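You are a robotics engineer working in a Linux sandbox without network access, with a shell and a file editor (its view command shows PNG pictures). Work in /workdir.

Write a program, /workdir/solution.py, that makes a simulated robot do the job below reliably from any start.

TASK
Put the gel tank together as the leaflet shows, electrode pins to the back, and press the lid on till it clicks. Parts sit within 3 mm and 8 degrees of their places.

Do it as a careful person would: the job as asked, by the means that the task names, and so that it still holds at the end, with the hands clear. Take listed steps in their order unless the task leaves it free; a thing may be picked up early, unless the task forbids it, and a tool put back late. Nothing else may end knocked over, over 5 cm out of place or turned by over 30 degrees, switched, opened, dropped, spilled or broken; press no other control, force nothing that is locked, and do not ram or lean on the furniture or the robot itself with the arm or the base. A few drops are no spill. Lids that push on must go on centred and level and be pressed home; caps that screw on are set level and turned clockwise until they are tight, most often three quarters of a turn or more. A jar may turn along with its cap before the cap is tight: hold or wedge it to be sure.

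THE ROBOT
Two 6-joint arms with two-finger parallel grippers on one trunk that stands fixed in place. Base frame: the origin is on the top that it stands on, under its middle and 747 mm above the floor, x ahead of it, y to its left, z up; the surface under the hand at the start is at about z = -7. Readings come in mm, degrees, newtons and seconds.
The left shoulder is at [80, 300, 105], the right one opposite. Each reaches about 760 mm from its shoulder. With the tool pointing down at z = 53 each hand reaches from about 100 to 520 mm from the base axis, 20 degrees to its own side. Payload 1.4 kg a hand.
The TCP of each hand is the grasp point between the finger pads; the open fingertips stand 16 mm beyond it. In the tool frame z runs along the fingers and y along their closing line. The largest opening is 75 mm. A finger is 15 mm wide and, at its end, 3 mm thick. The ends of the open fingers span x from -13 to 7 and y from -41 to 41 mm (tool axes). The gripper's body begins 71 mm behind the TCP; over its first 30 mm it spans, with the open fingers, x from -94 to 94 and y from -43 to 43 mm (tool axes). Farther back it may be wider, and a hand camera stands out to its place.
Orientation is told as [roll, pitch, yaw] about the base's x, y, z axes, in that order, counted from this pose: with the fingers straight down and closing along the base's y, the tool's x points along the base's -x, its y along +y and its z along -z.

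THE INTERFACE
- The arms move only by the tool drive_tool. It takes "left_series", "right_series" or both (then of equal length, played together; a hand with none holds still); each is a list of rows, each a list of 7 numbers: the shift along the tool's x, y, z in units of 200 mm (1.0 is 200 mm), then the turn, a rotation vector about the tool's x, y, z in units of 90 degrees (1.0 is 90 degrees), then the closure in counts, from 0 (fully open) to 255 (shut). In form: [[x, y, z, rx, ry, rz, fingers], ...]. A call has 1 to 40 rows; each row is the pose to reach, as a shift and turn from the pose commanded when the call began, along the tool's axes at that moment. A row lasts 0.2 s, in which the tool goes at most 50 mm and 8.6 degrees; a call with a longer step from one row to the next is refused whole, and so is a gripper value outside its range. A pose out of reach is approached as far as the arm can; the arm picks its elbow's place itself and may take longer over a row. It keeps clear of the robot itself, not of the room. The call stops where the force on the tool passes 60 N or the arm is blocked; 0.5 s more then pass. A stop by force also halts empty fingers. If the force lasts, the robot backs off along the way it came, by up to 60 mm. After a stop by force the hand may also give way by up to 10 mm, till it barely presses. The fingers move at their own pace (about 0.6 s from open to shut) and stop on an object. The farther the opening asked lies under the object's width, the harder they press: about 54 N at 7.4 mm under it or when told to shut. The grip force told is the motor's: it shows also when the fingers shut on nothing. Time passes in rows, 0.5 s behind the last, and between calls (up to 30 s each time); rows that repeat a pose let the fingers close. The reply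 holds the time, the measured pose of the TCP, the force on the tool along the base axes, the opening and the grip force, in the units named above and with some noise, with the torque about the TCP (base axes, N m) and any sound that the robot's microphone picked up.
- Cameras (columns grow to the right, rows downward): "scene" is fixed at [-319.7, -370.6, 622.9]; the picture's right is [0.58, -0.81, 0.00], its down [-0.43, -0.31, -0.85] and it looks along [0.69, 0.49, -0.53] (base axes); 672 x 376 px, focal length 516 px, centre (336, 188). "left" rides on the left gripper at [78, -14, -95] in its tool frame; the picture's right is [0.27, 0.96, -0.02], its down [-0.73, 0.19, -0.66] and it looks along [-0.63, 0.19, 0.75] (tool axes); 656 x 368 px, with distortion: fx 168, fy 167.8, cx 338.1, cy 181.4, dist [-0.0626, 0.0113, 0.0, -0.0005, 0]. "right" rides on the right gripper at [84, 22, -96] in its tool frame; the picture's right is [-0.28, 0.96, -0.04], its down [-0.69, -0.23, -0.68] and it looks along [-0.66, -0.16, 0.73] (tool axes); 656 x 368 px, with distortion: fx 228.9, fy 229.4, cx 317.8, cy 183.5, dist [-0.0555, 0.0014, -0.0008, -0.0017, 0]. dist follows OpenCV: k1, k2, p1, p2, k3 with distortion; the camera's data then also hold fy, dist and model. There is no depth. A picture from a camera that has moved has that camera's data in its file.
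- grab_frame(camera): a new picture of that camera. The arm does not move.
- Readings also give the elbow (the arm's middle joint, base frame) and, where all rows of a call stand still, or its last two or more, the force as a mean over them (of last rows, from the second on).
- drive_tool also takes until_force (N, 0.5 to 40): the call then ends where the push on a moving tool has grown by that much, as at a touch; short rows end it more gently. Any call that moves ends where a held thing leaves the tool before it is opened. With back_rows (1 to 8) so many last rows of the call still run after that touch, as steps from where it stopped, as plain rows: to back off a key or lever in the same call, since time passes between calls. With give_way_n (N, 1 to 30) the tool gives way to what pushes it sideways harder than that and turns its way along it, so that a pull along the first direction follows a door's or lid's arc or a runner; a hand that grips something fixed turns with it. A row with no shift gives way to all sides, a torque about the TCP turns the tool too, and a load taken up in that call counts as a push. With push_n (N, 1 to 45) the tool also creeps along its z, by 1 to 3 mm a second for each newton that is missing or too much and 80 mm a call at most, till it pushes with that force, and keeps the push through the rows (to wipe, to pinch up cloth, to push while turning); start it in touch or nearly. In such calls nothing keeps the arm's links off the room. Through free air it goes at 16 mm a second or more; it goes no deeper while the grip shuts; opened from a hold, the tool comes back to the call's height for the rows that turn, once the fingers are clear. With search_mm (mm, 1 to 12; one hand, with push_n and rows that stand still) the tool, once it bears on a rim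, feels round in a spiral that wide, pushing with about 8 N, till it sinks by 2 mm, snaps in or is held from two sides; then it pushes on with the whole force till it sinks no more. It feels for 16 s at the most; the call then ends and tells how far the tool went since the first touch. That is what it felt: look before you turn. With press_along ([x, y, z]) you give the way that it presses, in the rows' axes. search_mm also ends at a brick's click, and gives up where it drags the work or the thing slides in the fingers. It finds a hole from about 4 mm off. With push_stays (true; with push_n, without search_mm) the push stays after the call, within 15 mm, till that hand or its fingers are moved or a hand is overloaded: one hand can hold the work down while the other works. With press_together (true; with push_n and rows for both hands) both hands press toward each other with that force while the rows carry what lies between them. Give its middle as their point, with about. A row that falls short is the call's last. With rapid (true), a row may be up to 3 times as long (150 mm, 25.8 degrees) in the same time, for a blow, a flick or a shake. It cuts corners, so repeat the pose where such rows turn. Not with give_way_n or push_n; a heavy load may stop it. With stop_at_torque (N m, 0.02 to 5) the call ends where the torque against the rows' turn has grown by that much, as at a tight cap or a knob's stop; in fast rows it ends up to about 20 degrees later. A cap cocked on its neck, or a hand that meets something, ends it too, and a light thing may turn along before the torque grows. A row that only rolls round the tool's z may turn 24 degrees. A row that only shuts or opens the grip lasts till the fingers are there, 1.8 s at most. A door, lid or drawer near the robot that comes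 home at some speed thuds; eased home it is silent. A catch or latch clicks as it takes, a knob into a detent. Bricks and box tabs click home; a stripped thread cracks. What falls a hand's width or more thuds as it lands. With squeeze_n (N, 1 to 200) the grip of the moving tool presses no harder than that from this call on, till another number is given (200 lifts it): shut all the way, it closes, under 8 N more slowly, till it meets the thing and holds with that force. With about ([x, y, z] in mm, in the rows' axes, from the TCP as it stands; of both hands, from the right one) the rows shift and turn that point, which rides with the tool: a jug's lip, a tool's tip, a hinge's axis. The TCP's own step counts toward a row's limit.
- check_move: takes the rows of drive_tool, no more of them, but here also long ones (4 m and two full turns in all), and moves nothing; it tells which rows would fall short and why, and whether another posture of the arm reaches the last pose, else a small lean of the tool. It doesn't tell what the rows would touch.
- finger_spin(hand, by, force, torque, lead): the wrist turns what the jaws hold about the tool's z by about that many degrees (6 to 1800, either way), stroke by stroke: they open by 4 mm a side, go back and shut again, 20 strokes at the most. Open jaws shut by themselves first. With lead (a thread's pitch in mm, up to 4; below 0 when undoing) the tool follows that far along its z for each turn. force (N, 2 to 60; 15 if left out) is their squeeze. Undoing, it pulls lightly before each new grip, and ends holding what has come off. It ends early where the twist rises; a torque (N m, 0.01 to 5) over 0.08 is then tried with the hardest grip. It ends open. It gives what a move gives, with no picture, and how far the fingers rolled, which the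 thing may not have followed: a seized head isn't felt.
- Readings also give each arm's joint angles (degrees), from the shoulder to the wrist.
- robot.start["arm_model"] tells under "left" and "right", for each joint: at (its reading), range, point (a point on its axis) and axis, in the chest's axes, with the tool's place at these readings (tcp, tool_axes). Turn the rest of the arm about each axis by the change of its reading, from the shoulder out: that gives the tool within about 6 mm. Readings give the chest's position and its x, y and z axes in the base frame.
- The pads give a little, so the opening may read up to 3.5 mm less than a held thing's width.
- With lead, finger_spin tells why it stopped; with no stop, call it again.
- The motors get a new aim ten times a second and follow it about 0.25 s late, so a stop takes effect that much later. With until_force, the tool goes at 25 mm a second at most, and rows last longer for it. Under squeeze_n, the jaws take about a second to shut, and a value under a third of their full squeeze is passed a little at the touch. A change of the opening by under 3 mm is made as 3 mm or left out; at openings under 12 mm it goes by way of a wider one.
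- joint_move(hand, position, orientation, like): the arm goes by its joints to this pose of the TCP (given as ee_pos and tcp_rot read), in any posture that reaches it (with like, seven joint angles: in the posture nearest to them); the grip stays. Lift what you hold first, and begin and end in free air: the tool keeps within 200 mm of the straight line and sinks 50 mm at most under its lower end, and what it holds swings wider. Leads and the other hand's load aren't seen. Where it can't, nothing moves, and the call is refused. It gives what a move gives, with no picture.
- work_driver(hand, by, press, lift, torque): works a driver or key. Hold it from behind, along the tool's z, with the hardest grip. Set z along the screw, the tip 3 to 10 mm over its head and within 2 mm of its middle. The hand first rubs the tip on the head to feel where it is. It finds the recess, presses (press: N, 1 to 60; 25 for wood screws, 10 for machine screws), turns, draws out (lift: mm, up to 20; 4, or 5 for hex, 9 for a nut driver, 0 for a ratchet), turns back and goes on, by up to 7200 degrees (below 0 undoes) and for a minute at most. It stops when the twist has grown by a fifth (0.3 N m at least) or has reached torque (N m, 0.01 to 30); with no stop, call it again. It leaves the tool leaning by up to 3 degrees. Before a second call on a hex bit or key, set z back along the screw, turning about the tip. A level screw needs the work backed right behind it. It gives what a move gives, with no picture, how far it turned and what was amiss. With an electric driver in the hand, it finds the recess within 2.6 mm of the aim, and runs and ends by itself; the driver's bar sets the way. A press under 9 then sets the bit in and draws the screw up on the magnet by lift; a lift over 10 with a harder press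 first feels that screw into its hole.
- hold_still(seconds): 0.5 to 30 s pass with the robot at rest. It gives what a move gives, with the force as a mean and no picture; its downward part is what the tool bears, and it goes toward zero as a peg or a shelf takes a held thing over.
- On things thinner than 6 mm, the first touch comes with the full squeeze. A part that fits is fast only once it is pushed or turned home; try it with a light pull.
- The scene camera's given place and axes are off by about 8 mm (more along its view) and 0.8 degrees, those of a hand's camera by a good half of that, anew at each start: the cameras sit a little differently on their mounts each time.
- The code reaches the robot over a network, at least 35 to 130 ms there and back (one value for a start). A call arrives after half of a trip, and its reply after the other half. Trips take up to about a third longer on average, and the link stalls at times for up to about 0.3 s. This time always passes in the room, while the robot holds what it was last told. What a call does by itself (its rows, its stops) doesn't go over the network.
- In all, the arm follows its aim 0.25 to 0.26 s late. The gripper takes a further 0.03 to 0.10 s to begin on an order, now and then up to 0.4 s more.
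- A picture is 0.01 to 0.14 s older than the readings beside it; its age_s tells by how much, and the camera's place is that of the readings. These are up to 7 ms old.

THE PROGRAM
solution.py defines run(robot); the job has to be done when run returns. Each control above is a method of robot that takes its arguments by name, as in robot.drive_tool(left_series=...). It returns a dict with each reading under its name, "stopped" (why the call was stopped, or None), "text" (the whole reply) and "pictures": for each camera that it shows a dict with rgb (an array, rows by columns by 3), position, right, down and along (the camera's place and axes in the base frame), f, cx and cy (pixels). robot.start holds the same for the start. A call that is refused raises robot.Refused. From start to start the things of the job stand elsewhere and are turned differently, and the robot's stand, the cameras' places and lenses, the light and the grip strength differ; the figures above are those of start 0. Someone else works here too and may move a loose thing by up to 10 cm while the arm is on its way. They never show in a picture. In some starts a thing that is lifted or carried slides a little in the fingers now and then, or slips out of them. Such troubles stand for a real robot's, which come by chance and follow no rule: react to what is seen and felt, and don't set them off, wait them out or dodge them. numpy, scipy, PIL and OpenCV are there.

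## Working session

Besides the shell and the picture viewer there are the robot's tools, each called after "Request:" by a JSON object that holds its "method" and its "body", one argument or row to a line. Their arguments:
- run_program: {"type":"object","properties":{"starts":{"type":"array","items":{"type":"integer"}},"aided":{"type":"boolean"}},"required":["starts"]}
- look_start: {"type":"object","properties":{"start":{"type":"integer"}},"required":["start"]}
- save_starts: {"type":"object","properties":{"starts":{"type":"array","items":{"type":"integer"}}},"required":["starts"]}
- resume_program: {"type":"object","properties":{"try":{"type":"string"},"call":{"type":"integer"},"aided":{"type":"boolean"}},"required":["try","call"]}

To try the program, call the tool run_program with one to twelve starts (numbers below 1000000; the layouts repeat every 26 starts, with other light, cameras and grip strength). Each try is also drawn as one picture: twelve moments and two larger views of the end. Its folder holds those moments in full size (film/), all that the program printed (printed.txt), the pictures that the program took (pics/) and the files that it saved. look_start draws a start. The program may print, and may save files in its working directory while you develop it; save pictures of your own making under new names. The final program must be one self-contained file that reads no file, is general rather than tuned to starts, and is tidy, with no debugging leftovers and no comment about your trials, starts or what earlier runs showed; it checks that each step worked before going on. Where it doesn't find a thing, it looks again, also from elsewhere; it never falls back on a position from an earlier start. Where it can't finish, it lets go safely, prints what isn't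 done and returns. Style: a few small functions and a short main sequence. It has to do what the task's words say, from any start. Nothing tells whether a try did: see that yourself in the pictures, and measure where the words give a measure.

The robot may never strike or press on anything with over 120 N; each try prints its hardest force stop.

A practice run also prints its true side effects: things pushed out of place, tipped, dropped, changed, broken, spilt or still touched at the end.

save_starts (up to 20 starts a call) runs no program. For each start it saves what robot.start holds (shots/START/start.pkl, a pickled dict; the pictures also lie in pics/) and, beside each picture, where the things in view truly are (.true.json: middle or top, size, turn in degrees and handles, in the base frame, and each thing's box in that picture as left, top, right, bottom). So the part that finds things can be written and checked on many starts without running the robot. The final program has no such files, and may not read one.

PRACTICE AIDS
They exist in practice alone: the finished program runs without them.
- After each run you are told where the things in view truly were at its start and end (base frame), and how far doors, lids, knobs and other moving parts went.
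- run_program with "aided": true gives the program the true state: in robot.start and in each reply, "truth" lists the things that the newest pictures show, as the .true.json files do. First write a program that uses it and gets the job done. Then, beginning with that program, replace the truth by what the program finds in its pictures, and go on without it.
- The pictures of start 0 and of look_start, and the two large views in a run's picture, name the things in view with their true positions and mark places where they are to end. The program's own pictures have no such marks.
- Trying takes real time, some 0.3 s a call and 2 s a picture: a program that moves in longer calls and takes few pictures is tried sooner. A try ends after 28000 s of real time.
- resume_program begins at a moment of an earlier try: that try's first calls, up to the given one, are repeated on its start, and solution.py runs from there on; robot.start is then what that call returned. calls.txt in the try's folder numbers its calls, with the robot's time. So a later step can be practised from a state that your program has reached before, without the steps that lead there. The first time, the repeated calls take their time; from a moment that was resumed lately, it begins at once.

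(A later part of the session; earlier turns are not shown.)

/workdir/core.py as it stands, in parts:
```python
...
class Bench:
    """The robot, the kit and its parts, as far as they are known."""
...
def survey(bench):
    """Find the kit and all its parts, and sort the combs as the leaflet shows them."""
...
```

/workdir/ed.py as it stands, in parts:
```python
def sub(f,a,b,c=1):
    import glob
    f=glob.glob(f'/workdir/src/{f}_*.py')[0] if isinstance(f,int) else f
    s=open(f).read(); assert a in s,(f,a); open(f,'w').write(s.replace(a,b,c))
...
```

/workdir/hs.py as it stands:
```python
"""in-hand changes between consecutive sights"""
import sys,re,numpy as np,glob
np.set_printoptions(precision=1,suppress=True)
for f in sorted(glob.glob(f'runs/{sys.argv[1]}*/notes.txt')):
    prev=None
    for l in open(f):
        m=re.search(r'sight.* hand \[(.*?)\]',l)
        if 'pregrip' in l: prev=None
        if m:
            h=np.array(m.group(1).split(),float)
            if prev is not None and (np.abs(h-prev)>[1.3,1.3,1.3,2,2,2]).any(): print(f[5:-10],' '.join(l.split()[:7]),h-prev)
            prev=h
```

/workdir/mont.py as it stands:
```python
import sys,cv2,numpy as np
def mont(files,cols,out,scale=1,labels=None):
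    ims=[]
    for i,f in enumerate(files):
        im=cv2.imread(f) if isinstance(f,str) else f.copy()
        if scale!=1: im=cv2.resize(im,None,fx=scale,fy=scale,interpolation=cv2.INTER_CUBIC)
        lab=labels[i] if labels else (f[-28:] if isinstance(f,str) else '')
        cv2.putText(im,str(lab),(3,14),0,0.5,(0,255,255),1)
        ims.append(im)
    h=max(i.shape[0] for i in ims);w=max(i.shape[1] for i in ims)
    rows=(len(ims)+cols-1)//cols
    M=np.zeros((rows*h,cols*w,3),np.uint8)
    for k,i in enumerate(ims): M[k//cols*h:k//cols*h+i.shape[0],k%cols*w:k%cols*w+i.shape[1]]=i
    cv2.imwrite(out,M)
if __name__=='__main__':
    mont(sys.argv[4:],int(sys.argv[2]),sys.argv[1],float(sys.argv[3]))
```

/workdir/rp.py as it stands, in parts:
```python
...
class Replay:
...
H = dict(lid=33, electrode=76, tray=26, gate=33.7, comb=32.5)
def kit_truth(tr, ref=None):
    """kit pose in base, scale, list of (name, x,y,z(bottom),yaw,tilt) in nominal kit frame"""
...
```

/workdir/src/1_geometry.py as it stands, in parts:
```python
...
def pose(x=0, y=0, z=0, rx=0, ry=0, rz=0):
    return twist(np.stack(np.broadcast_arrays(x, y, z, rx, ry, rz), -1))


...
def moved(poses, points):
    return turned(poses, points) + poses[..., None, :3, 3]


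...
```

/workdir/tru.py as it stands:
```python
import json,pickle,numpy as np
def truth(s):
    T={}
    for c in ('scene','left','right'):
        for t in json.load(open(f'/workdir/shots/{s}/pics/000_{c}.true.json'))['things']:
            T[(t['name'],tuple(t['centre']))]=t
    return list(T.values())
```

```bash
cd /workdir && cat src/6_plan.py src/7_act.py
```

```text
# ---------------------------------------------------------------- planning

Leg = namedtuple("Leg", "arm grasp goal")


def strain(arm, part, spots, grips):
    """How awkward each grip of a part is at each spot; infinite where out of reach."""
    tools = spots[:, None] @ np.array([grasp.pose for grasp in grips])
    slack = np.minimum(arm.slack(tools), arm.slack(pose(z=part.depth + 4) @ tools))
    cost = (tilt(tools) / 30) ** 2 + 3 * np.exp(-abs(slack) / 4)
    return np.where(slack > 0, cost + [1.5 + grasp.cost / 2 for grasp in grips], np.inf)


def jaw_opening(bench, part, tool, width):
    """How wide the jaws may stand round a part without touching anything else; None if not at all."""
    openings = (round(min(width * bench.size() + spare, WIDEST)) for spare in (18, 12, 7))
    return next((opening for opening, margin in zip(openings, (4, 3, 1.5))
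                 if bench.room(hand_shape(opening), bench.hand(tool), part) > margin), None)


def rests(part):
    """Places where a part can wait for another grip."""
    if part.shape is COMB:
        return np.array([pose(*notch, COMB_HANGS, rz=turn) for notch in RACK_NOTCHES for turn in part.turns])
    x, y, turn = grid(range(-270, 271, 60), (-110, 40, 110), range(0, 360, 15))
    return pose(x, y, rz=turn)


def is_free(bench, part, spot):
    """Whether a part can be set down at a resting place without touching anything."""
    return all(bench.room(part.shape, pose(x, y, 3) @ spot, part) > 0
               for x, y in ([(0, 0)] if part.shape is COMB else itertools.product((-5, 5), (-5, 5))))


def plan(bench, part, seat):
    """The legs of the easiest way to a seat, with regrips where one grip won't do."""
    seats = seat @ pose(rz=part.turns)
    spots = np.array([levelled(part.pose()), *seats, *rests(part)])
    grips = list(itertools.product(bench.arms, part.grasps))
    costs = np.hstack([strain(arm, part, spots, part.grasps) for arm in bench.arms])
    if part.arm:
        grips.append((part.arm, Grasp(inv(part.in_hand()), part.width, 0)))
        costs = np.hstack([costs, strain(part.arm, part, spots, grips[-1][1:])])
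        costs[0, :-1], costs[0, -1] = np.inf, 1

    @functools.cache
    def is_open(spot):
        return spot <= len(seats) or is_free(bench, part, spots[spot])

    @functools.cache
    def is_clear(spot, grip):
        grasp = grips[grip][1]
        return (part.arm and not spot) or jaw_opening(bench, part, spots[spot] @ grasp.pose, grasp.width)

    while True:
        ahead = [np.where(np.isin(np.arange(len(spots)), range(1, 1 + len(seats))), 0, np.inf)]
        for _ in range(3):
            ahead.append(np.minimum(ahead[-1], (costs + (costs + ahead[-1][:, None]).min(0)).min(1)))
        if np.isinf(ahead.pop()[0]):
            raise Trouble(f"no grip brings the {part.name} to its place")
        legs, here = [], 0
        while not 0 < here <= len(seats):
            there, grip = np.unravel_index((costs[here] + costs + ahead.pop()[:, None]).argmin(), costs.shape)
            legs.append((here, there, grip))
            here = there
        usable = True
        for *ends, grip in legs:
            for spot in ends:
                if not is_open(spot):
                    costs[spot], usable = np.inf, False
                elif not is_clear(spot, grip):
                    costs[spot, grip], usable = np.inf, False
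        if usable:
            return [Leg(*grips[grip], spots[there]) for _, there, grip in legs]


# ---------------------------------------------------------------- handling

LID_SEAT = pose(z=TANK_TOP - 5.5)
TAPS = [(0, 0), (0, 0), (0, 2), (0, -2), (1.5, 0), (-1.5, 0), (0, 4), (0, -4),
        (2, 2.5), (-2, -2.5), (2, -2.5), (-2, 2.5)]


def sight(bench, arm, part):
    """Look at a part and make sure that it is where it should be."""
    view = bench.look(arm, part)
    note(f'sight k{view.score or 0:.2f}', part)
    if part.score is not None and part.score < FITS + 0.07:
        raise Trouble(f"the {part.name} is not where it was")


def reach(bench, part, arm, grasp):
    """Bring the open jaws down round a part, under the camera's eye."""
    def tool(height):
        grip = levelled(part.pose()) @ grasp.pose
        grip[:3, 3] = (part.pose() @ grasp.pose)[:3, 3]
        return arm.eased(pose(z=height) @ grip)

    arm.take_over()
    arm.travel(arm.rise(tool(0))[-1])
    sight(bench, arm, part)
    arm.set_jaws(jaw_opening(bench, part, tool(0), grasp.width) or grasp.width + 7)
    arm.lower(tool(34))
    arm.hover(tool(32))
    sight(bench, arm, part)
    arm.creep(tool(26))
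    arm.creep(tool(0), 6)
    note(f'pregrip {untwist(inv(tool(0)) @ arm.tool())}')
    sight(bench, arm, part)


def pick(bench, part, arm, grasp):
    """Grip a part and lift it clear."""
    reach(bench, part, arm, grasp)
    arm.set_jaws(0)
    if not arm.grips(grasp.width):
        raise Trouble(f"the jaws missed the {part.name}")
    part.hold(arm, grasp)
    sight(bench, arm, part)
    arm.move([pose(z=part.depth) @ arm.tool()], 7)
    arm.move(arm.rise(arm.aim()))
    sight(bench, arm, part)


def line_up(bench, part, goal):
    """Bring a held part to a pose in free air nearby, under the camera's eye."""
    for _ in range(4):
        part.arm.hover(goal @ inv(part.in_hand()))
        sight(bench, part.arm, part)
        if norm(untwist(inv(goal) @ part.pose()) * [1, 1, 0.3, 0.5, 0.5, 0.5]) < 0.8:
            return


def let_down(part, goal, start):
    """Ease a held part down from a height. Return the height at which it sticks; 0 once home."""
    for height in np.arange(start - 8, -10, -8).clip(-3):
        for attempt in part.arm.creep, part.arm.steady:
            attempt(pose(z=height) @ goal @ inv(part.in_hand()))
            note(f'down {height:.0f} {attempt.__name__}', part, goal)
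            above = (part.pose() - goal)[2, 3]
            if above < max(height, 0) + min(0.6 * part.depth, 5.3):
                break
        else:
            return min(above, part.depth)
    return 0


def place(bench, part, goal):
    """Carry a part to its goal and let it down; where it sticks, lift it and try a little aside."""
    arm, height = part.arm, part.depth
    arm.travel(arm.rise(goal @ inv(part.in_hand()))[-1])
    sight(bench, arm, part)
    arm.lower(pose(z=height + 8) @ goal @ inv(part.in_hand()))
    sight(bench, arm, part)
    for aside in TAPS:
        line_up(bench, part, pose(*aside, height + 5) @ goal)
        height = let_down(part, pose(*aside) @ goal, height + 5)
        if not height:
            return
        print(len(REC.log), f'{part.name} stuck {height:.0f} {aside}')
    raise Trouble(f"the {part.name} did not go in")


def release(bench, part, goal):
    """Let go of a part, back off and see where it has come to rest."""
    arm = part.arm
    arm.set_jaws(jaw_opening(bench, part, arm.tool(), part.width) or part.width + 7)
    part.lay(pose(z=(goal - part.pose())[2, 3]) @ levelled(part.pose()))
    arm.move([arm.eased(pose(z=height) @ arm.tool()) for height in (15, 30)], 8)
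    arm.move(arm.rise(arm.aim()))
    arm.set_jaws(WIDEST)
    if part.shape in (GATE, COMB):
        bench.belief.loosen(bench.tray.span, [0.5, 0.5, 0, 0, 0, 0.5])
        sight(bench, arm, bench.tray)
    sight(bench, arm, part)


def recover(bench, part):
    """Get the hands clear after a mishap, and find the part again unless it is still held."""
    last = part.pose()
    if part.arm and not part.arm.grips(part.width):
        part.lay(last)
    for arm in bench.arms:
        if not arm.held:
            arm.set_jaws(min(arm.opening + 4, WIDEST))
        arm.drive(arm.rise(arm.tool()), 15)
        if not arm.held:
            arm.set_jaws(WIDEST)
    if not part.arm:
        part.lay(None)
        locate(bench, [part], [last[:2, 3]])
        note('refound', part)


def is_seated(part, seat):
    misses = untwist(inv(seat @ pose(rz=part.turns)) @ part.pose())
    return not part.arm and any(norm(miss[:2]) < 3 and -6 < miss[2] < 3 and norm(miss[3:]) < 8
                                for miss in misses)


def fit(bench, part, seat):
    """Bring a part to its seat, by way of other grips where need be, and try again after mishaps."""
    part.homes = [*part.homes, seat]
    for _ in range(8):
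        if is_seated(part, seat) or (part is bench.lid and bench.clicked and not part.arm):
            return
        try:
            if not part.arm:
                legs = plan(bench, part, seat)
                note('plan ' + str([(l.arm.name, l.grasp.width, round(tilt(l.grasp.pose)), l.goal[:2, 3]) for l in legs]), part)
                pick(bench, part, legs[0].arm, legs[0].grasp)
            goal = plan(bench, part, seat)[0].goal
            place(bench, part, goal)
            release(bench, part, goal)
            note('placed', part, goal)
        except Trouble as trouble:
            note(f'TROUBLE {trouble}', part)
            print(len(REC.log), trouble)
            recover(bench, part)
    if not is_seated(part, seat):
        raise Trouble(f"the {part.name} is not in its place")


def press_lid(bench):
    """Bear on the lid with the fingertips, to both sides of its handle, till it clicks."""
    arm, grasp, _ = plan(bench, bench.lid, LID_SEAT)[0]
    reach(bench, bench.lid, arm, grasp)
    arm.set_jaws(grasp.width + 9)
    start = arm.aim()
    for depth in range(6, 180, 6):
        reply = arm.drive([pose(z=-depth) @ start] * 3)
        note(f'press {depth} {reply.get("heard")} {untwist(inv(start) @ arm.tool())}', bench.lid, LID_SEAT)
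        if bench.clicked or reply["stopped"] or reply[arm.name + "_wrist_force"][2] > 52:
            break
    arm.drive([start, pose(z=25) @ start], 8)
    arm.move(arm.rise(arm.aim()))
    sight(bench, arm, bench.lid)


def close_lid(bench):
    for _ in range(4):
        if not bench.clicked:
            try:
                press_lid(bench)
            except Trouble as trouble:
                print(len(REC.log), trouble)
                recover(bench, bench.lid)
                fit(bench, bench.lid, LID_SEAT)
    if not bench.clicked:
        raise Trouble("the lid did not click")


def steps(bench):
    """Each part with its seat, in the leaflet's order."""
    def notch(x, height):
        tray = levelled(bench.tray.pose())
        return tray @ pose(x * np.sign(tray[0, 0]), 0, PLATFORM + height - tray[2, 3])

    for electrode, side in zip(bench.electrodes[::-1], BOTH[::-1]):
        yield electrode, pose(side * SLOT_X, 0, FLOOR)
    yield bench.tray, pose(z=PLATFORM)
    for gate, x in zip(bench.gates, GATE_NOTCHES):
        yield gate, notch(x, GATE_HANGS)
    for comb, x in zip(bench.combs[::-1], COMB_NOTCHES[::-1]):
        yield comb, notch(x, COMB_HANGS)
    bench.clicked = False
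    yield bench.lid, LID_SEAT


def withdraw(bench):
    """Set aside what is still held and take both hands away."""
    for part in [arm.held for arm in bench.arms if arm.held]:
        spots, grip = rests(part), Grasp(inv(part.in_hand()), part.width, 0)
        for spot in spots[np.argsort(strain(part.arm, part, spots, [grip])[:, 0])]:
            if is_free(bench, part, spot) and jaw_opening(bench, part, spot @ grip.pose, grip.width):
                part.arm.travel(pose(z=part.depth + 5) @ spot @ grip.pose)
                let_down(part, spot, part.depth + 5)
                break
        part.arm.set_jaws(WIDEST)
        part.lay(None)
    for arm in bench.arms:
        arm.park()


def run(robot):
    bench = Bench(robot)
    try:
        survey(bench)
        for part, seat in steps(bench):
            fit(bench, part, seat)
        close_lid(bench)
        print("clicked")
    except (Trouble, robot.Refused) as trouble:
        print(f"The tank is not finished: {trouble}.")
    with contextlib.suppress(Trouble, robot.Refused):
        withdraw(bench)
```

```bash
cd /workdir && cat src/2_vision.py; cat dev.py; cat ex6.py; cat dr.py; cat t20.py; cat t16.py; cat t2.py
```

```text
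# ---------------------------------------------------------------- pictures

Match = namedtuple("Match", "pose weight pull score")
SWELL = 0.2


class View:
    """A picture with its lens; pose is the camera's place in the kit's frame, once known."""

    def __init__(self, picture):
        self.picture = picture
        self.rgb = cv2.GaussianBlur(np.asarray(picture["rgb"], np.float32), (0, 0), 0.5)
        self.slopes = [cv2.Scharr(self.rgb, -1, *order) / 32 for order in ((1, 0), (0, 1))]
        self.faint = max(5.0, 2.5 * float(np.median(norm(self.slopes[0], axis=2))))
        self.free = np.zeros(self.rgb.shape[:2], np.uint8)
        self.free[3:-3, 3:-3] = 1
        self.known, self.pose = np.zeros_like(self.free), None

    def project(self, points):
        """The pixels of points given in the camera's frame."""
        lens = self.picture
        k1, k2, p1, p2, k3 = map(float, lens["dist"])
        depth = np.maximum(points[..., 2], 0.01)
        x, y = points[..., 0] / depth, points[..., 1] / depth
        r2 = np.minimum(x * x + y * y, 5)
        bend = 1 + r2 * (k1 + r2 * (k2 + r2 * k3)) + np.clip(2 * (p1 * y + p2 * x), -0.1, 0.1)
        return np.stack([(x * bend + p2 * r2) * lens["f"] + lens["cx"] - 0.5,
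                         (y * bend + p1 * r2) * lens["fy"] + lens["cy"] - 0.5], -1)

    def cells(self, points):
        """Row and column of each point, and whether the picture shows that pixel."""
        last = np.array(self.free.shape[::-1]) - 1
        column, row = np.moveaxis(np.clip(self.project(points) + 0.5, 0, last).astype(int), -1, 0)
        central = points[..., 0] ** 2 + points[..., 1] ** 2 < 4 * points[..., 2].clip(0) ** 2
        return row, column, central & (self.free[row, column] > 0)

    def across(self, points, along):
        """The normals, in the picture, of edges through these points."""
        return unit(self.project(points + along) - self.project(points))[..., ::-1] * [-1, 1]

    def cover(self, shape, placed):
        """Mark the pixels that a shape, placed in the camera's frame, covers."""
        points = moved(placed, shape.skin)
        for planes in shape.opaque:
            own = (shape.distance(shape.skin, planes[None]) < 0.1) & (points[:, 2] > 5)
            outline = cv2.convexHull(self.project(points[own]).astype(np.int32))
            cv2.fillConvexPoly(self.free, outline, 0)
            cv2.polylines(self.free, [outline], True, 0, 5)

    def edges_near(self, pixels, normals, reach):
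        """Offsets and strengths of the clearest edges that cross each pixel's normal."""
        steps = np.arange(-reach - 1, reach + 1.1, 0.5)
        along = normals[:, ::-1] * [1, -1]
        spots = [(pixels + shift * along)[:, None] + steps[:, None] * normals[:, None]
                 for shift in (-1.2, 0, 1.2)]
        slopes = np.mean([[cv2.remap(slope, spot.astype(np.float32), None, cv2.INTER_CUBIC)
                           for slope in self.slopes] for spot in spots], 0)
        rise, skew = (norm(np.einsum("dmkc,md->mkc", slopes, way), axis=2)
                      for way in (normals, along))
        before, here, after = rise[:, :-2], rise[:, 1:-1], rise[:, 2:]
        peak = (here >= before) & (here > after) & (skew[:, 1:-1] < 0.5 * here)
        strength = peak * here ** 2 / (here ** 2 + self.faint ** 2)
        strength *= np.sqrt(here / (cv2.dilate(here, np.ones((1, 13))) + 1e-9))
        offset = steps[1:-1] + peak * (after - before) / (4 * abs(2 * here - before - after) + 1e-9)
        best = np.argsort(-strength, axis=1)[:, :2 + reach // 3]
        return np.take_along_axis(offset, best, 1), np.take_along_axis(strength, best, 1)

    def edge_maps(self):
        """For twelve directions, how much more unexplained edge is near each pixel than round about."""
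        x, y = self.slopes * (1 - cv2.dilate(self.known, np.ones((5, 5))))[..., None]
        xx, yy, xy = (cv2.GaussianBlur(p.sum(2), (0, 0), 0.8) for p in (x * x, y * y, x * y))
        maps = []
        for angle in np.radians(np.arange(0, 360, 30)):
            edge = ((xx - yy) * np.cos(angle) + 2 * xy * np.sin(angle)) / (
                xx + yy + 1.5 * self.faint ** 2)
            edge = cv2.dilate(np.float32(edge.clip(0) ** 2), np.ones((3, 3)))
            maps.append(cv2.GaussianBlur(edge, (0, 0), 1.5) - 0.6 * cv2.blur(edge, (25, 25)))
        return np.array(maps, np.float16)

    def colours(self):
        """How well each pixel fits each paint, judged against the board's own colour."""
        board = moved(inv(self.pose), np.stack(grid(range(-320, 321, 10), range(-140, 141, 10), 0), 1))
        row, column, seen = self.cells(board)
        ground = np.median(self.rgb[row[seen], column[seen]], 0) if seen.any() else 128
        red, _, blue = np.moveaxis((self.rgb + 8) / (ground + 8), 2, 0)
        white = np.maximum(ramp(red, 1.1, 1.5), ramp(red / blue, 1.04, 1.14) * ramp(red, 0.55, 0.85))
        return dict(vivid_colours(self.rgb), white=white,
                    black=ramp(np.maximum(red, blue), 0.85, 0.5), blue=ramp(blue / red, 1.1, 1.35))


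def vivid_colours(rgb):
    """Maps of red, and of warm: orange, brass, yellow or green."""
    hue, saturation, value = np.moveaxis(cv2.cvtColor(rgb, cv2.COLOR_RGB2HSV), 2, 0)
    vivid = ramp(saturation * value / (value + 20), 0.2, 0.36)
    return dict(red=vivid * ramp(abs((hue + 185) % 360 - 180), 26, 16),
                warm=vivid * ramp(hue, 6, 14) * ramp(hue, 165, 150))


def pull_to_edges(offset, strength, slope, mean, cov):
    """The twist that best lays model points on picture edges, from many tries within its prior."""
    firmness = inv(cov)
    tries = np.vstack([0 * mean, RANDOM.multivariate_normal(mean, cov, 300, method="eigh")])
    widest = np.clip(np.sqrt((slope @ cov * slope).sum(1).mean()), 1, 3)
    for width, keep in zip(np.geomspace(widest, 0.8, 7), (20, 20, 10, 6, 3, 1, 1)):
        miss = offset - (tries @ slope.T)[..., None]
        like = strength * np.exp(-0.5 * (miss / width) ** 2)
        pick = like.argmax(2)[..., None]
        miss, like = (np.take_along_axis(a, pick, 2)[..., 0] for a in (miss, like))
        back = (mean - tries) @ firmness
        best = np.argsort((back * (mean - tries)).sum(1) - 1.5 * like.sum(1))[:keep]
        weight = (slope.T * like[best, None]) @ slope
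        pull = (like * miss)[best] @ slope
        step = np.linalg.solve(weight + firmness, (pull + back[best])[..., None])[..., 0]
        tries = tries[best] + step
    return tries[0], weight[0], pull[0] - weight[0] @ step[0], like[best[0]].mean()


def match(view, shape, index, expected, cov):
    """Fit the given edge points of a shape, expected at a pose in the camera's frame. Glare and
    blur make outlines swell or shrink a little; that is fitted along and then left out."""
    placed, points = expected, shape.points[index]
    nudged = np.array([*moved(twist(0.01 * np.eye(6)), points),
                       points + 0.01 * unit(shape.normals.sum(0))[index]])
    cov = block_diag(cov, SWELL ** 2)
    for share in (1, 0.3):
        pixels = view.project(moved(placed, points))
        normals = view.across(moved(placed, points), turned(placed, shape.along[index]))
        slope = ((view.project(moved(placed, nudged)) - pixels) * normals).sum(2).T / 0.01
        reach = int(np.clip(3 * share * np.sqrt((slope @ cov * slope).sum(1)).max(), 3, 24))
        step, weight, pull, score = pull_to_edges(*view.edges_near(pixels, normals, reach), slope,
                                                  np.r_[untwist(inv(placed) @ expected), 0], cov)
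        placed = placed @ twist(step[:6])
    share = weight[:6, 6] / (weight[6, 6] + SWELL ** -2)
    return Match(placed, weight[:6, :6] - np.outer(share, weight[6, :6]),
                 pull[:6] - share * (pull[6] - step[6] / SWELL ** 2), score)


def visible(view, shape, placed, others=()):
    """Evenly spaced edge points of a shape that neither it nor the other shapes hide."""
    eye, points = inv(placed)[:3, 3], moved(placed, shape.points)
    row, column, seen = view.cells(points)
    sideways = abs((unit(shape.points - eye) * shape.along).sum(1)) < 0.95
    index = np.flatnonzero(seen & sideways & shape.shows(eye))
    index = index[~shape.hides(shape.points[index], eye, -0.03 - shape.bevel)]
    for other, where, margin in others:
        back = inv(where)
        index = index[~other.hides(moved(back, points[index]), back[:3, 3], margin)]
    return index[np.unique(row[index] // 3 * 1000 + column[index] // 3, return_index=True)[1]]


def edge_score(view, shape, placed, count):
    """For many poses in the camera's frame: the summed edge response, and the points in view."""
    index = np.linspace(0, len(shape.points) - 1, count).astype(int)
    points = moved(placed, shape.points[index]).astype(np.float32)
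    normals = view.across(points, turned(placed, shape.along[index]).astype(np.float32))
    direction = np.rint(np.arctan2(normals[..., 1], normals[..., 0]) * 12 / np.pi).astype(int) % 12
    row, column, seen = view.cells(points)
    seen &= shape.shows(-np.einsum("nji,nj->ni", placed[:, :3, :3], placed[:, :3, 3]), index)
    return (view.edge_maps[direction, row, column] * seen).sum(1, float), seen.sum(1)


def paint_scores(views, shape, poses):
    """For each paint of a shape, the share of its points that show it; a half where none is seen."""
    scores = []
    for colour, points in shape.paint:
        hits, count = 0.25, 0.5
        for view in views:
            row, column, seen = view.cells(moved(inv(view.pose) @ poses, points))
            hits = hits + (view.colours[colour][row, column] * seen).sum(-1)
            count = count + seen.sum(-1)
        scores.append(hits / count)
    return scores


def climb(poses, score, spread, rounds=6):
    """Improve each pose by random steps that shrink; the best comes first."""
    for size in np.geomspace(1, 0.25, rounds):
        steps = RANDOM.normal(size=(len(poses), 40, 6)) * spread * size
        steps[:, 0] = 0
        tries = poses[:, None] @ twist(steps)
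        scores = score(tries.reshape(-1, 4, 4)).reshape(len(poses), -1)
        poses = tries[np.arange(len(poses)), scores.argmax(1)]
    return poses[np.argsort(-scores.max(1))]


def blobs(mask, count):
    """The pixels, as column and row, of the largest patches of a mask."""
    _, labels, stats, _ = cv2.connectedComponentsWithStats(mask.astype(np.uint8))
    largest = 1 + np.argsort(-stats[1:, cv2.CC_STAT_AREA])[:count]
    return [np.argwhere(labels == i)[:, ::-1] for i in largest if stats[i, cv2.CC_STAT_AREA] > 20]


# ---------------------------------------------------------------- what is known

class Belief:
    """A Kalman filter over the kit's place and size, the arms' errors and the parts' poses."""

    def __init__(self):
        self.mean, self.cov = np.zeros(0), np.zeros((0, 0))

    def add(self, spread):
        self.mean = np.r_[self.mean, np.zeros(len(spread))]
        self.cov = block_diag(self.cov, np.diag(np.square(spread)))
        return slice(len(self.mean) - len(spread), len(self.mean))

    def loosen(self, span, spread, keep=1.0):
        self.mean[span] *= keep
        self.cov[span] *= keep
        self.cov[:, span] *= keep
        self.cov[span, span] += np.diag(np.square(spread))

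    def linearise(self, predict, around):
        states = self.mean + np.vstack([0 * self.mean, 1e-4 * np.eye(len(self.mean))])
        twists = untwist(inv(around) @ predict(states))
        return twists[0], (twists[1:] - twists[0]).T / 1e-4

    def expect(self, predict):
        """A pose that depends on the state, with its covariance."""
        expected = predict(self.mean)
        slope = self.linearise(predict, expected)[1]
        return expected, slope @ self.cov @ slope.T

    def fuse(self, predict, found):
        prior = self.mean
        for _ in range(4):
            miss, slope = self.linearise(predict, found.pose)
            gain = self.cov @ slope.T @ inv(np.eye(6) + found.weight @ slope @ self.cov @ slope.T)
            self.mean = prior + gain @ (found.pull + found.weight @ (slope @ (self.mean - prior) - miss))
        cov = self.cov - gain @ found.weight @ slope @ self.cov
        self.cov = (cov + cov.T) / 2




import pickle as _pickle, time as _time
class _Rec:
    def __init__(s, robot): s._r = robot; s.start = robot.start; s.Refused = robot.Refused; s.log = []
    def __getattr__(s, name):
        def call(**kw):
            r = getattr(s._r, name)(**kw)
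            keep = dict(r)
            if r.get('pictures'):
                keep['pictures'] = {c: {k: v for k, v in p.items() if k != 'rgb'} for c, p in r['pictures'].items()}
            s.log.append((name, kw, keep)); return r
        return call
_run = run
np.set_printoptions(precision=1, suppress=True, linewidth=200, floatmode='fixed')
_LINES = []
def note(tag, part=None, goal=None):
    s = '%3d %s' % (len(REC.log), tag)
    last = next((r for n, k, r in REC.log[::-1] if n != 'grab_frame'), REC.start)
    if part is not None and part.anchor is not None:
        w = part.pose(); s += ' %s sc %s at %s' % (part.name, part.score and round(part.score, 2), untwist(w if goal is None else inv(goal) @ w))
        name = next(k for n, k, r in REC.log[::-1] if n == 'drive_tool'); name = 'left' if 'left_series' in name else 'right'
        s += ' op %.1f F %s' % (last[name + '_opening'], np.array(last.get(name + '_mean force', last[name + '_wrist_force'])))
        if part.arm: s += ' hand %s' % part.belief.mean[part.span]
    _LINES.append(s)
def run(robot):
    global REC
    REC = _Rec(robot); t = _time.time()
    try: _run(REC)
    except Trouble as e: print('TROUBLE', e)
    finally:
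        _pickle.dump((robot.start, REC.log), open('log.pkl', 'wb'))
        open('notes.txt', 'w').write('\n'.join(_LINES) + '\n')
        print('real %.0f cpu %.0f' % (_time.time() - t, _time.process_time()))

# drop experiment: let parts fall during the lift / early carry, then look at them
def run(robot):
    bench = Bench(robot); survey(bench)
    rng = np.random.default_rng(int(abs(robot.start['left_ee_pos'][0] * 977 + robot.start['right_ee_pos'][2] * 131 + robot.start['pictures']['left']['f'] * 50)))
    tray = pose(z=PLATFORM)
    jobs = [(bench.electrodes[1], pose(SLOT_X, 0, FLOOR)), (bench.electrodes[0], pose(-SLOT_X, 0, FLOOR)), (bench.gates[0], pose(-52, 0, 30.5)), (bench.combs[rng.integers(3)], pose(0, 0, 31.5))]
    for part, seat in jobs:
        try:
            leg = plan(bench, part, seat)[0]; arm = leg.arm
            reach(bench, part, arm, leg.grasp); arm.set_jaws(0); part.hold(arm, leg.grasp)
            up = between(arm.aim(), arm.rise(arm.aim())[-1], 10)
            path = up + between(up[-1], arm.rise(leg.goal @ inv(part.in_hand()))[-1], 10)
            k = min(len(path), rng.integers(2, 20))
            arm.move(path[:k], 20); last = part.pose()
            arm.set_jaws(min(arm.opening + 6, WIDEST)); part.lay(None); arm.set_jaws(WIDEST)
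            arm.move(arm.rise(arm.aim()))
            photograph(bench, last[:2, 3], (-60, 0, 60))
            print(len(REC.log), part.name, 'dropped at', last[:3, 3].round())
        except Trouble as e:
            print(part.name, e); part.lay(None)
            for arm in bench.arms: arm.set_jaws(WIDEST); arm.drive(arm.rise(arm.tool()))
    for arm in bench.arms: arm.park()
    for c in ('scene',): robot.grab_frame(camera=c)
"""cache the drop cases of a run of ex6: bench state + views"""
import sys,os,copy
from rp import *
def drops(run):
    f=f'v/{run}.drops.pkl'
    if not os.path.exists(f):
        src=open(f'runs/{run}/solution.py').read().split('\nimport pickle as _pickle')[0]
        R=Replay(run); out=[]; S={}
        def pr(*a):
            if 'dropped at' not in a: return
            b=S['b']; tr=R.log[R.i-3][2]['truth']
            out.append(dict(run=run,i=R.i,k=S['k'],name=a[1],spot=a[3][:2],views=[(v.picture,v.pose,v.free) for v in S['v']],mean=b.belief.mean.copy(),cov=b.belief.cov.copy(),
              joints=[x.joints for x in b.arms],anchors=[p.anchor for p in b.parts],truth=kit_truth(tr,R.start['truth'])[2]))
        g={'note':lambda *a,**k:None,'print':pr,'REC':type('R',(),{'log':[]}),'__name__':'x'}; exec(src,g)
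        ph,hold=g['photograph'],g['Part'].hold
        def p2(b,*a): S['b']=b; S['v']=ph(b,*a); return S['v']
        def h2(p,*a): S['k']=S['b'].parts.index(p); hold(p,*a)
        g['photograph'],g['Part'].hold=p2,h2
        try: g['run'](R)
        except End as e: print(e)
        pickle.dump(out,open(f,'wb'))
    return pickle.load(open(f,'rb'))
def state(c):
    b=Bench(Replay(c['run'])); b.belief.mean,b.belief.cov=c['mean'].copy(),c['cov'].copy()
    for a,j in zip(b.arms,c['joints']): a.joints=j
    for p,a in zip(b.parts,c['anchors']): p.anchor=a
    V=[]
    for pic,w,free in c['views']: v=View(pic); v.pose,v.free=w,free; V.append(v)
    return b,b.parts[c['k']],V
if __name__=='__main__':
    for r in sys.argv[1:]: print(r,len(drops(r.replace('runs/',''))))
from dr import *
import time
for run in sys.argv[1:]:
    run=run.replace('runs/',''); found={}; f=f'v/{run}.found.pkl'; OLD=pickle.load(open(f,'rb')) if os.path.exists(f) else {}
    for c in drops(run):
        b,p,V=state(c)
        if os.environ.get('ONLY','') not in p.name and c['k'] in OLD: found[c['k']]=OLD[c['k']]; continue
        t=time.time(); L=[]
        for k,w in found.items(): b.parts[k].lay(w)
        for v in V: discount(b,v)
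        def spy(*a):
            r=confirm(*a); L.append((r[1],2*likeness(V,p.shape,r[0][None],150)[0],r[0])); return r
        core.confirm=spy
        w=found[c['k']]=search(b,p,V,FALLEN,c['spot'])
        h=[v for k,v in H.items() if k in p.name][0]; mid=lambda w:moved(w,np.array([[0,0,h/2]]))[0]
        ref=mid(w)[:2] if w is not None else c['spot']
        T=min((t for t in c['truth'] if p.name in t[0]),key=lambda t:norm(np.array(t[1:3])-ref))
        L.sort(key=lambda l:-l[0]-l[1])
        print(run[9:],p.name[:5],'%.0fs'%(time.time()-t),'true',np.array([T[1],T[2],T[3]+h/2,T[5]]).round(),'got',None if w is None else (np.r_[mid(w),tilt(w)].round(),round(b.room(p.shape,w,p),1)),['%.2f+%.2f'%l[:2] for l in L[:3]],flush=True)
    pickle.dump(found,open(f'v/{run}.found.pkl','wb'))
import sys
from rp import *
core.note=lambda *a:None
for run in sys.argv[1:]:
    run=run.replace('runs/',''); R=Replay(run); b=Bench(R)
    try: survey(b)
    except (End,Trouble) as e: print(run,'end',e)
    T=[t for t in kit_truth(start_truth(run))[2] if 'lid' in t[0]]
    print(run,R.i,b.lid.anchor is not None and untwist(b.lid.pose()),np.array(T[0][1:]) if T else None,flush=True)
import sys,time
from rp import *
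from tru import truth
class R: pass
def fake(s,err=0):
    r=R(); r.start=pickle.load(open(f'shots/{s}/start.pkl','rb')); b=Bench(r)
    K,sc,T=kit_truth(truth(s))
    if err: b.belief.mean=np.random.default_rng(s+err).multivariate_normal(b.belief.mean,b.belief.cov*0.7)
    b.belief.mean[b.kit]=untwist(inv(pose(x=350,z=3))@K@pose(rz=90)); b.belief.mean[b.scale]=sc-0.97
    g=iter(b.gates)
    for n,x,y,z,yaw,t in T:
        p=b.electrodes['red' in n] if 'electrode' in n else b.tray if 'tray' in n else b.lid if 'lid' in n else next(g) if 'gate' in n else b.combs['ygo'.index(n[0])]
        p.lay(pose(x,y,z,rz=yaw))
    return b,K
def desc(l,at):
    g=l.grasp; t=l.goal@g.pose; t0=at@g.pose
    return f"{l.arm.name[0]}w{g.width:.0f}L{tilt(g.pose):.0f}s{l.arm.slack(pose(z=25)@t0):.0f}/{l.arm.slack(pose(z=25)@t):.0f}"
if __name__=='__main__':
  for s in range(int(sys.argv[1]),int(sys.argv[2])):
    b,K=fake(s,int(sys.argv[3])); out=[]; t=time.time()
    jobs=[(b.electrodes[0],pose(-92,0,9)),(b.electrodes[1],pose(92,0,9)),(b.tray,pose(0,0,26))]+[(g,pose(x,0,30.3)) for g,x in zip(b.gates,GATE_NOTCHES)]+[(g,pose(x,0,31.5)) for g,x in zip(b.combs,COMB_NOTCHES)]+[(b.lid,pose(0,0,60.3))]
    for p,seat in jobs:
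        try:
            if p.anchor is None: out.append('-'); p.lay(seat); continue
            L=plan(b,p,seat); at=[p.pose()]+[l.goal for l in L]; out.append('+'.join(desc(l,a) for l,a in zip(L,at)))
        except Trouble as e: out.append('NONE')
        p.lay(seat)
    print(s,K[:2,3],' '.join(out),'t%.0f'%(time.time()-t),flush=True)
```

```bash
cd /workdir; cat rr.py; cat nt.sh; cat sm.sh; cat ed.py
```

```text
"""replay a log with the CURRENT code, print notes"""
import sys
from rp import *
import solution as S
R=Replay(sys.argv[1]); S.REC=S._Rec(R)
try: S._run(S.REC)
except (End,S.Trouble) as e: print('end:',e,R.i)
a,b=(list(map(int,sys.argv[2:4]))+[0,9999])[:2] if len(sys.argv)>2 else (0,9999)
import re
for l in S._LINES:
    if a<=int(l.split()[0])<=b: print(re.sub(' +',' ',l).replace('[ ','[').replace(' electrode','')[:150])
#!/bin/bash
awk -v a=$2 -v b=$3 '$1+0>=a && $1+0<=b && $1 ~ /^[0-9]+$/' runs/$1/notes.txt | sed -E 's/(red|black) electrode/\1/; s/ +/ /g; s/\[ /[/g; s/array//g' | cut -c1-${4:-170}
#!/bin/bash
# summary of a run number
for d in runs/$1_*; do echo "== ${d#runs/} $(tail -n +1 $d/printed.txt | grep -v '^real' | tr '\n' ';' | cut -c1-${2:-300})"; done; python3 hs.py $1
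def sub(f,a,b,c=1):
    import glob
    f=glob.glob(f'/workdir/src/{f}_*.py')[0] if isinstance(f,int) else f
    s=open(f).read(); assert a in s,(f,a); open(f,'w').write(s.replace(a,b,c))
def cut(f,a,b,new):
    import glob
    f=glob.glob(f'/workdir/src/{f}_*.py')[0] if isinstance(f,int) else f
    s=open(f).read(); i=s.index(a); j=s.index(b,i+1) if b else len(s); open(f,'w').write(s[:i]+new+s[j:])
```

```bash
cd /workdir && cat > build.sh <<'EOF'
#!/bin/bash
cd /workdir
cat src/*.py > core.py
if [ "$1" = dev ]; then shift; cat core.py "$@" dev.py > solution.py; else
  grep -vE '^\s*(note\(|print\(len\(REC)' core.py > solution.py; fi
python3 -c "import solution; solution.run" && wc -l solution.py
EOF
python3 - <<'EOF'
from ed import *
sub(7,'        print("clicked")\n','        print(len(REC.log), "clicked")\n')
EOF
./build.sh dev; cat rp.py; (time python3 t16.py runs/016_start53) 2>&1 | tail -5
```

```text
1402 solution.py
import pickle, glob, cv2, numpy as np
import core
from core import *
from mont import mont
class End(Exception): pass
class Replay:
    class Refused(Exception): pass
    def __init__(s, run):
        s.dir = 'runs/' + run; s.start, s.log = pickle.load(open(s.dir + '/log.pkl', 'rb'))[:2]; s.i = 0
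    def pic(s, i):
        name, kw, r = s.log[i]; c = kw['camera']
        files = sorted((f for f in glob.glob(s.dir + '/pics/*.png') if '/000_' not in f), key=lambda f: int(f.split('/')[-1].split('_')[0]))
        f = files[sum(n == 'grab_frame' for n, _, _ in s.log[:i])]; assert c in f
        return dict(r['pictures'][c], rgb=cv2.imread(f)[..., ::-1])
    def __getattr__(s, name):
        def call(**kw):
            if s.i >= len(s.log): raise End('end of log')
            n, k, r = s.log[s.i]
            if n != name: raise End(f'diverged at {s.i}: {n} vs {name}')
            if name == 'grab_frame': r = dict(r, pictures={k['camera']: s.pic(s.i)})
            s.i += 1; return r
        return call
def overlay(view, things, z=2, cam=None, hand=None, im=None, col=(0,255,255)):
    cam = view.pose if cam is None else cam
    if im is None: im = cv2.resize(np.asarray(view.picture['rgb'])[..., ::-1].astype(np.uint8), None, fx=z, fy=z, interpolation=cv2.INTER_CUBIC)
    free = view.free.copy()
    th = [(s, inv(cam) @ w) for s, w in things]
    if hand: th.append(hand)
    for k,(s, w) in enumerate(th):
        pts = moved(w, s.points); eye = inv(w)[:3, 3]
        view.free[3:-3,3:-3] = 1
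        i = np.flatnonzero(view.cells(pts)[2] & s.shows(eye))
        if not len(i): continue
        i = i[~s.hides(s.points[i], eye, -0.03 - s.bevel)]
        for j,(o, ow) in enumerate(th):
            if j!=k and len(i): i = i[~o.hides(moved(inv(ow), pts[i]), inv(ow)[:3,3], -0.5)]
        for u, v in (view.project(pts[i]) + 0.5) * z:
            if 0 <= v < im.shape[0] and 0 <= u < im.shape[1]: im[int(v), int(u)] = col if s is KIT else (255,0,255) if hand and s is hand[0] else (0,255,0)
    view.free[:] = free
    return im
H = dict(lid=33, electrode=76, tray=26, gate=33.7, comb=32.5)
def kit_truth(tr, ref=None):
    """kit pose in base, scale, list of (name, x,y,z(bottom),yaw,tilt) in nominal kit frame"""
    tr = tr['things'] if isinstance(tr, dict) else tr
    ref = ref or tr
    sc = [t for t in ref if 'board' in t['name']][0]['size'][0] / 680
    t = [t for t in ref if t['name'] == 'gel tank'][0]
    z0 = (t['foot_top_z'][0] + t['foot_top_z'][1] - 68 * sc + t['centre'][2] - 34 * sc) / 3
    K = pose(*t['centre'][:2], z0, rz=t['yaw']); out = []
    for p in tr:
        k = [k for k in H if k in p['name']]
        if not k: continue
        c = moved(inv(K), np.array([p['centre']]))[0] / sc
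        out.append((p['name'], c[0], c[1], c[2] - H[k[0]] / 2, (p['yaw'] - t['yaw'] + 180) % 360 - 180, p['tilt']))
    return K, sc, out
def start_truth(run):
    import json, os
    T = {}
    st = pickle.load(open('runs/' + run + '/log.pkl', 'rb'))[0]
    if 'truth' in st:
        tr = st['truth']; return tr['things'] if isinstance(tr, dict) else tr
    from tru import truth
    return truth(int(run.split('start')[1]))
np.set_printoptions(precision=2, suppress=True, linewidth=170)
FileNotFoundError: [Errno 2] No such file or directory: '/workdir/shots/53/pics/000_scene.true.json'

real	0m35.554s
user	0m40.672s
sys	0m0.333s
```

```bash
cd /workdir && cat > t22.py <<'EOF'
"""survey replay with current code; compare with layout truth"""
import sys,time
from rp import *
from tru import truth
core.note=lambda *a:None
for run in sys.argv[1:]:
    run=run.replace('runs/',''); R=Replay(run); b=Bench(R); t=time.time()
    try: survey(b)
    except (End,Trouble) as e: print(run,'end',e)
    T=kit_truth(truth(int(run.split('start')[1])%26))[2]; out=[]
    for p in [*b.electrodes,b.tray,*b.gates,*b.combs,b.lid]:
        if p.anchor is None: out.append(p.name+' NONE'); continue
        h=[v for k,v in H.items() if k in p.name][0]; w=p.pose(); m=moved(w,np.array([[0,0,h/2]]))[0]
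        C=[t for t in T if p.name.split()[-1] in t[0]]
        if not C: out.append(p.name+' ?'); continue
        c=min(C,key=lambda t:norm(np.array(t[1:3])-m[:2])); per=360/len(p.turns)
        dy=(np.degrees(np.arctan2(w[1,0],w[0,0]))-c[4]+per/2)%per-per/2
        out.append('%s:%.0f/%.0f'%(p.name[0]+c[0][0],norm(m-c[1:4]),dy))
    print(run,R.i,' '.join(out),'%.0fs'%(time.time()-t),flush=True)
EOF
export OMP_NUM_THREADS=1 OPENBLAS_NUM_THREADS=1; (python3 t22.py runs/016_* > v/s16.txt 2>&1 &) ; python3 t22.py runs/015_* > v/s15.txt 2>&1; sleep 20; cat v/s15.txt v/s16.txt
```

```text
015_start0 60 bb:38/-0 rr:38/-0 tg:15/-1 gc:17/1 gc:18/-0 cy:17/-0 cg:17/0 co:16/0 lg:17/-0 35s
015_start1 60 br:405/8 rr:38/0 tg:14/-0 gc:17/-0 gc:17/0 cy:16/-1 cg:16/0 co:16/-0 lg:18/-0 35s
015_start11 60 bb:38/1 rr:38/0 tg:14/0 gc:17/1 gc:16/1 cy:17/-0 cg:17/0 co:16/-0 lg:16/0 34s
015_start12 62 bb:38/-0 rr:38/0 tg:14/0 gc:17/0 gc:17/0 cy:17/0 cg:17/0 co:16/0 lg:17/0 35s
015_start16 62 bb:38/0 rr:38/0 tg:14/-0 gc:17/1 gc:17/0 cy:16/-0 cg:16/0 co:17/-0 lg:16/-0 38s
015_start17 60 bb:37/0 rr:38/0 tg:13/1 gc:17/1 gc:16/0 cy:15/0 cg:16/0 co:16/-0 lg:16/-0 34s
015_start19 62 bb:38/0 rr:39/0 tg:14/0 gc:17/0 gc:17/-0 cy:17/-0 cg:16/-0 co:17/-0 lg:16/0 35s
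015_start2 60 bb:37/-0 rr:37/-0 tg:14/-0 gc:16/0 gc:16/0 cy:17/-0 cg:16/-0 co:16/-0 lg:16/1 34s
015_start23 60 bb:38/-0 rb:401/-1 tg:14/-0 gc:17/0 gc:17/0 cy:17/-0 cg:17/-0 co:17/0 lg:17/-1 37s
015_start25 62 bb:38/-1 rr:38/-1 tg:14/-0 gc:17/-1 gc:17/-0 cy:15/-0 cg:15/0 co:15/0 lg:16/-0 37s
015_start5 60 bb:38/0 rr:38/0 tg:14/0 gc:16/-0 gc:16/0 cy:16/-0 cg:17/-0 co:17/-0 lg:17/0 35s
015_start8 60 bb:38/-1 rr:38/-0 tg:13/-1 gc:17/-0 gc:17/-0 cy:15/0 cg:15/-0 co:15/0 lg:16/-0 36s
016_start30 60 bb:38/0 rr:37/0 tg:13/0 gc:16/0 gc:16/0 cy:16/-0 cg:16/-0 co:16/-0 lg:16/-0 36s
016_start33 60 bb:38/1 rr:38/-0 tg:13/-1 gc:16/1 gc:16/0 cy:16/-0 cg:17/-0 co:17/-0 lg:16/-0 34s
016_start35 60 bb:37/0 rr:37/1 tg:14/0 gc:16/0 gc:17/-0 cy:16/-0 cg:15/-0 co:15/-0 lg:15/0 34s
016_start39 62 bb:38/0 rb:379/-6 tg:13/0 gc:16/0 gc:16/-0 cy:16/-0 cg:15/0 co:16/-0 lg:15/1 36s
016_start40 60 bb:37/0 rr:38/0 tg:13/0 gc:16/0 gc:17/-0 cy:17/-0 cg:17/0 co:17/0 lg:16/-0 36s
016_start41 60 bb:38/0 rr:38/-0 tg:14/0 gc:16/1 gc:16/-0 cy:17/-0 cg:17/-0 co:17/-0 lg:16/-0 35s
016_start44 60 bb:38/0 rr:38/0 tg:14/-0 gc:17/0 gc:17/0 cy:16/0 cg:17/0 co:16/-0 lg:16/-0 35s
016_start47 60 bb:38/0 rr:37/-1 tg:13/0 gc:18/0 gc:17/0 cy:17/-0 cg:16/-0 co:17/1 lg:16/0 36s
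016_start53 60 br:406/8 rr:38/-0 tg:14/-0 gc:16/0 gc:16/0 cy:16/-1 cg:16/0 co:16/-0 lg:18/-0 36s
016_start60 60 bb:38/-0 rr:38/-0 tg:13/-0 gc:18/-0 gc:17/-0 cy:17/-0 cg:16/-0 co:17/0 lg:17/-0 35s
016_start71 end diverged at 11: grab_frame vs drive_tool
016_start71 11 black electrode NONE red electrode NONE tray NONE gate NONE gate NONE comb NONE comb NONE comb NONE lid NONE 1s
016_start77 62 bb:38/-1 rr:38/-1 tg:14/-1 gc:16/-1 gc:17/0 cy:15/0 cg:15/0 co:15/0 lg:16/-0 36s
```

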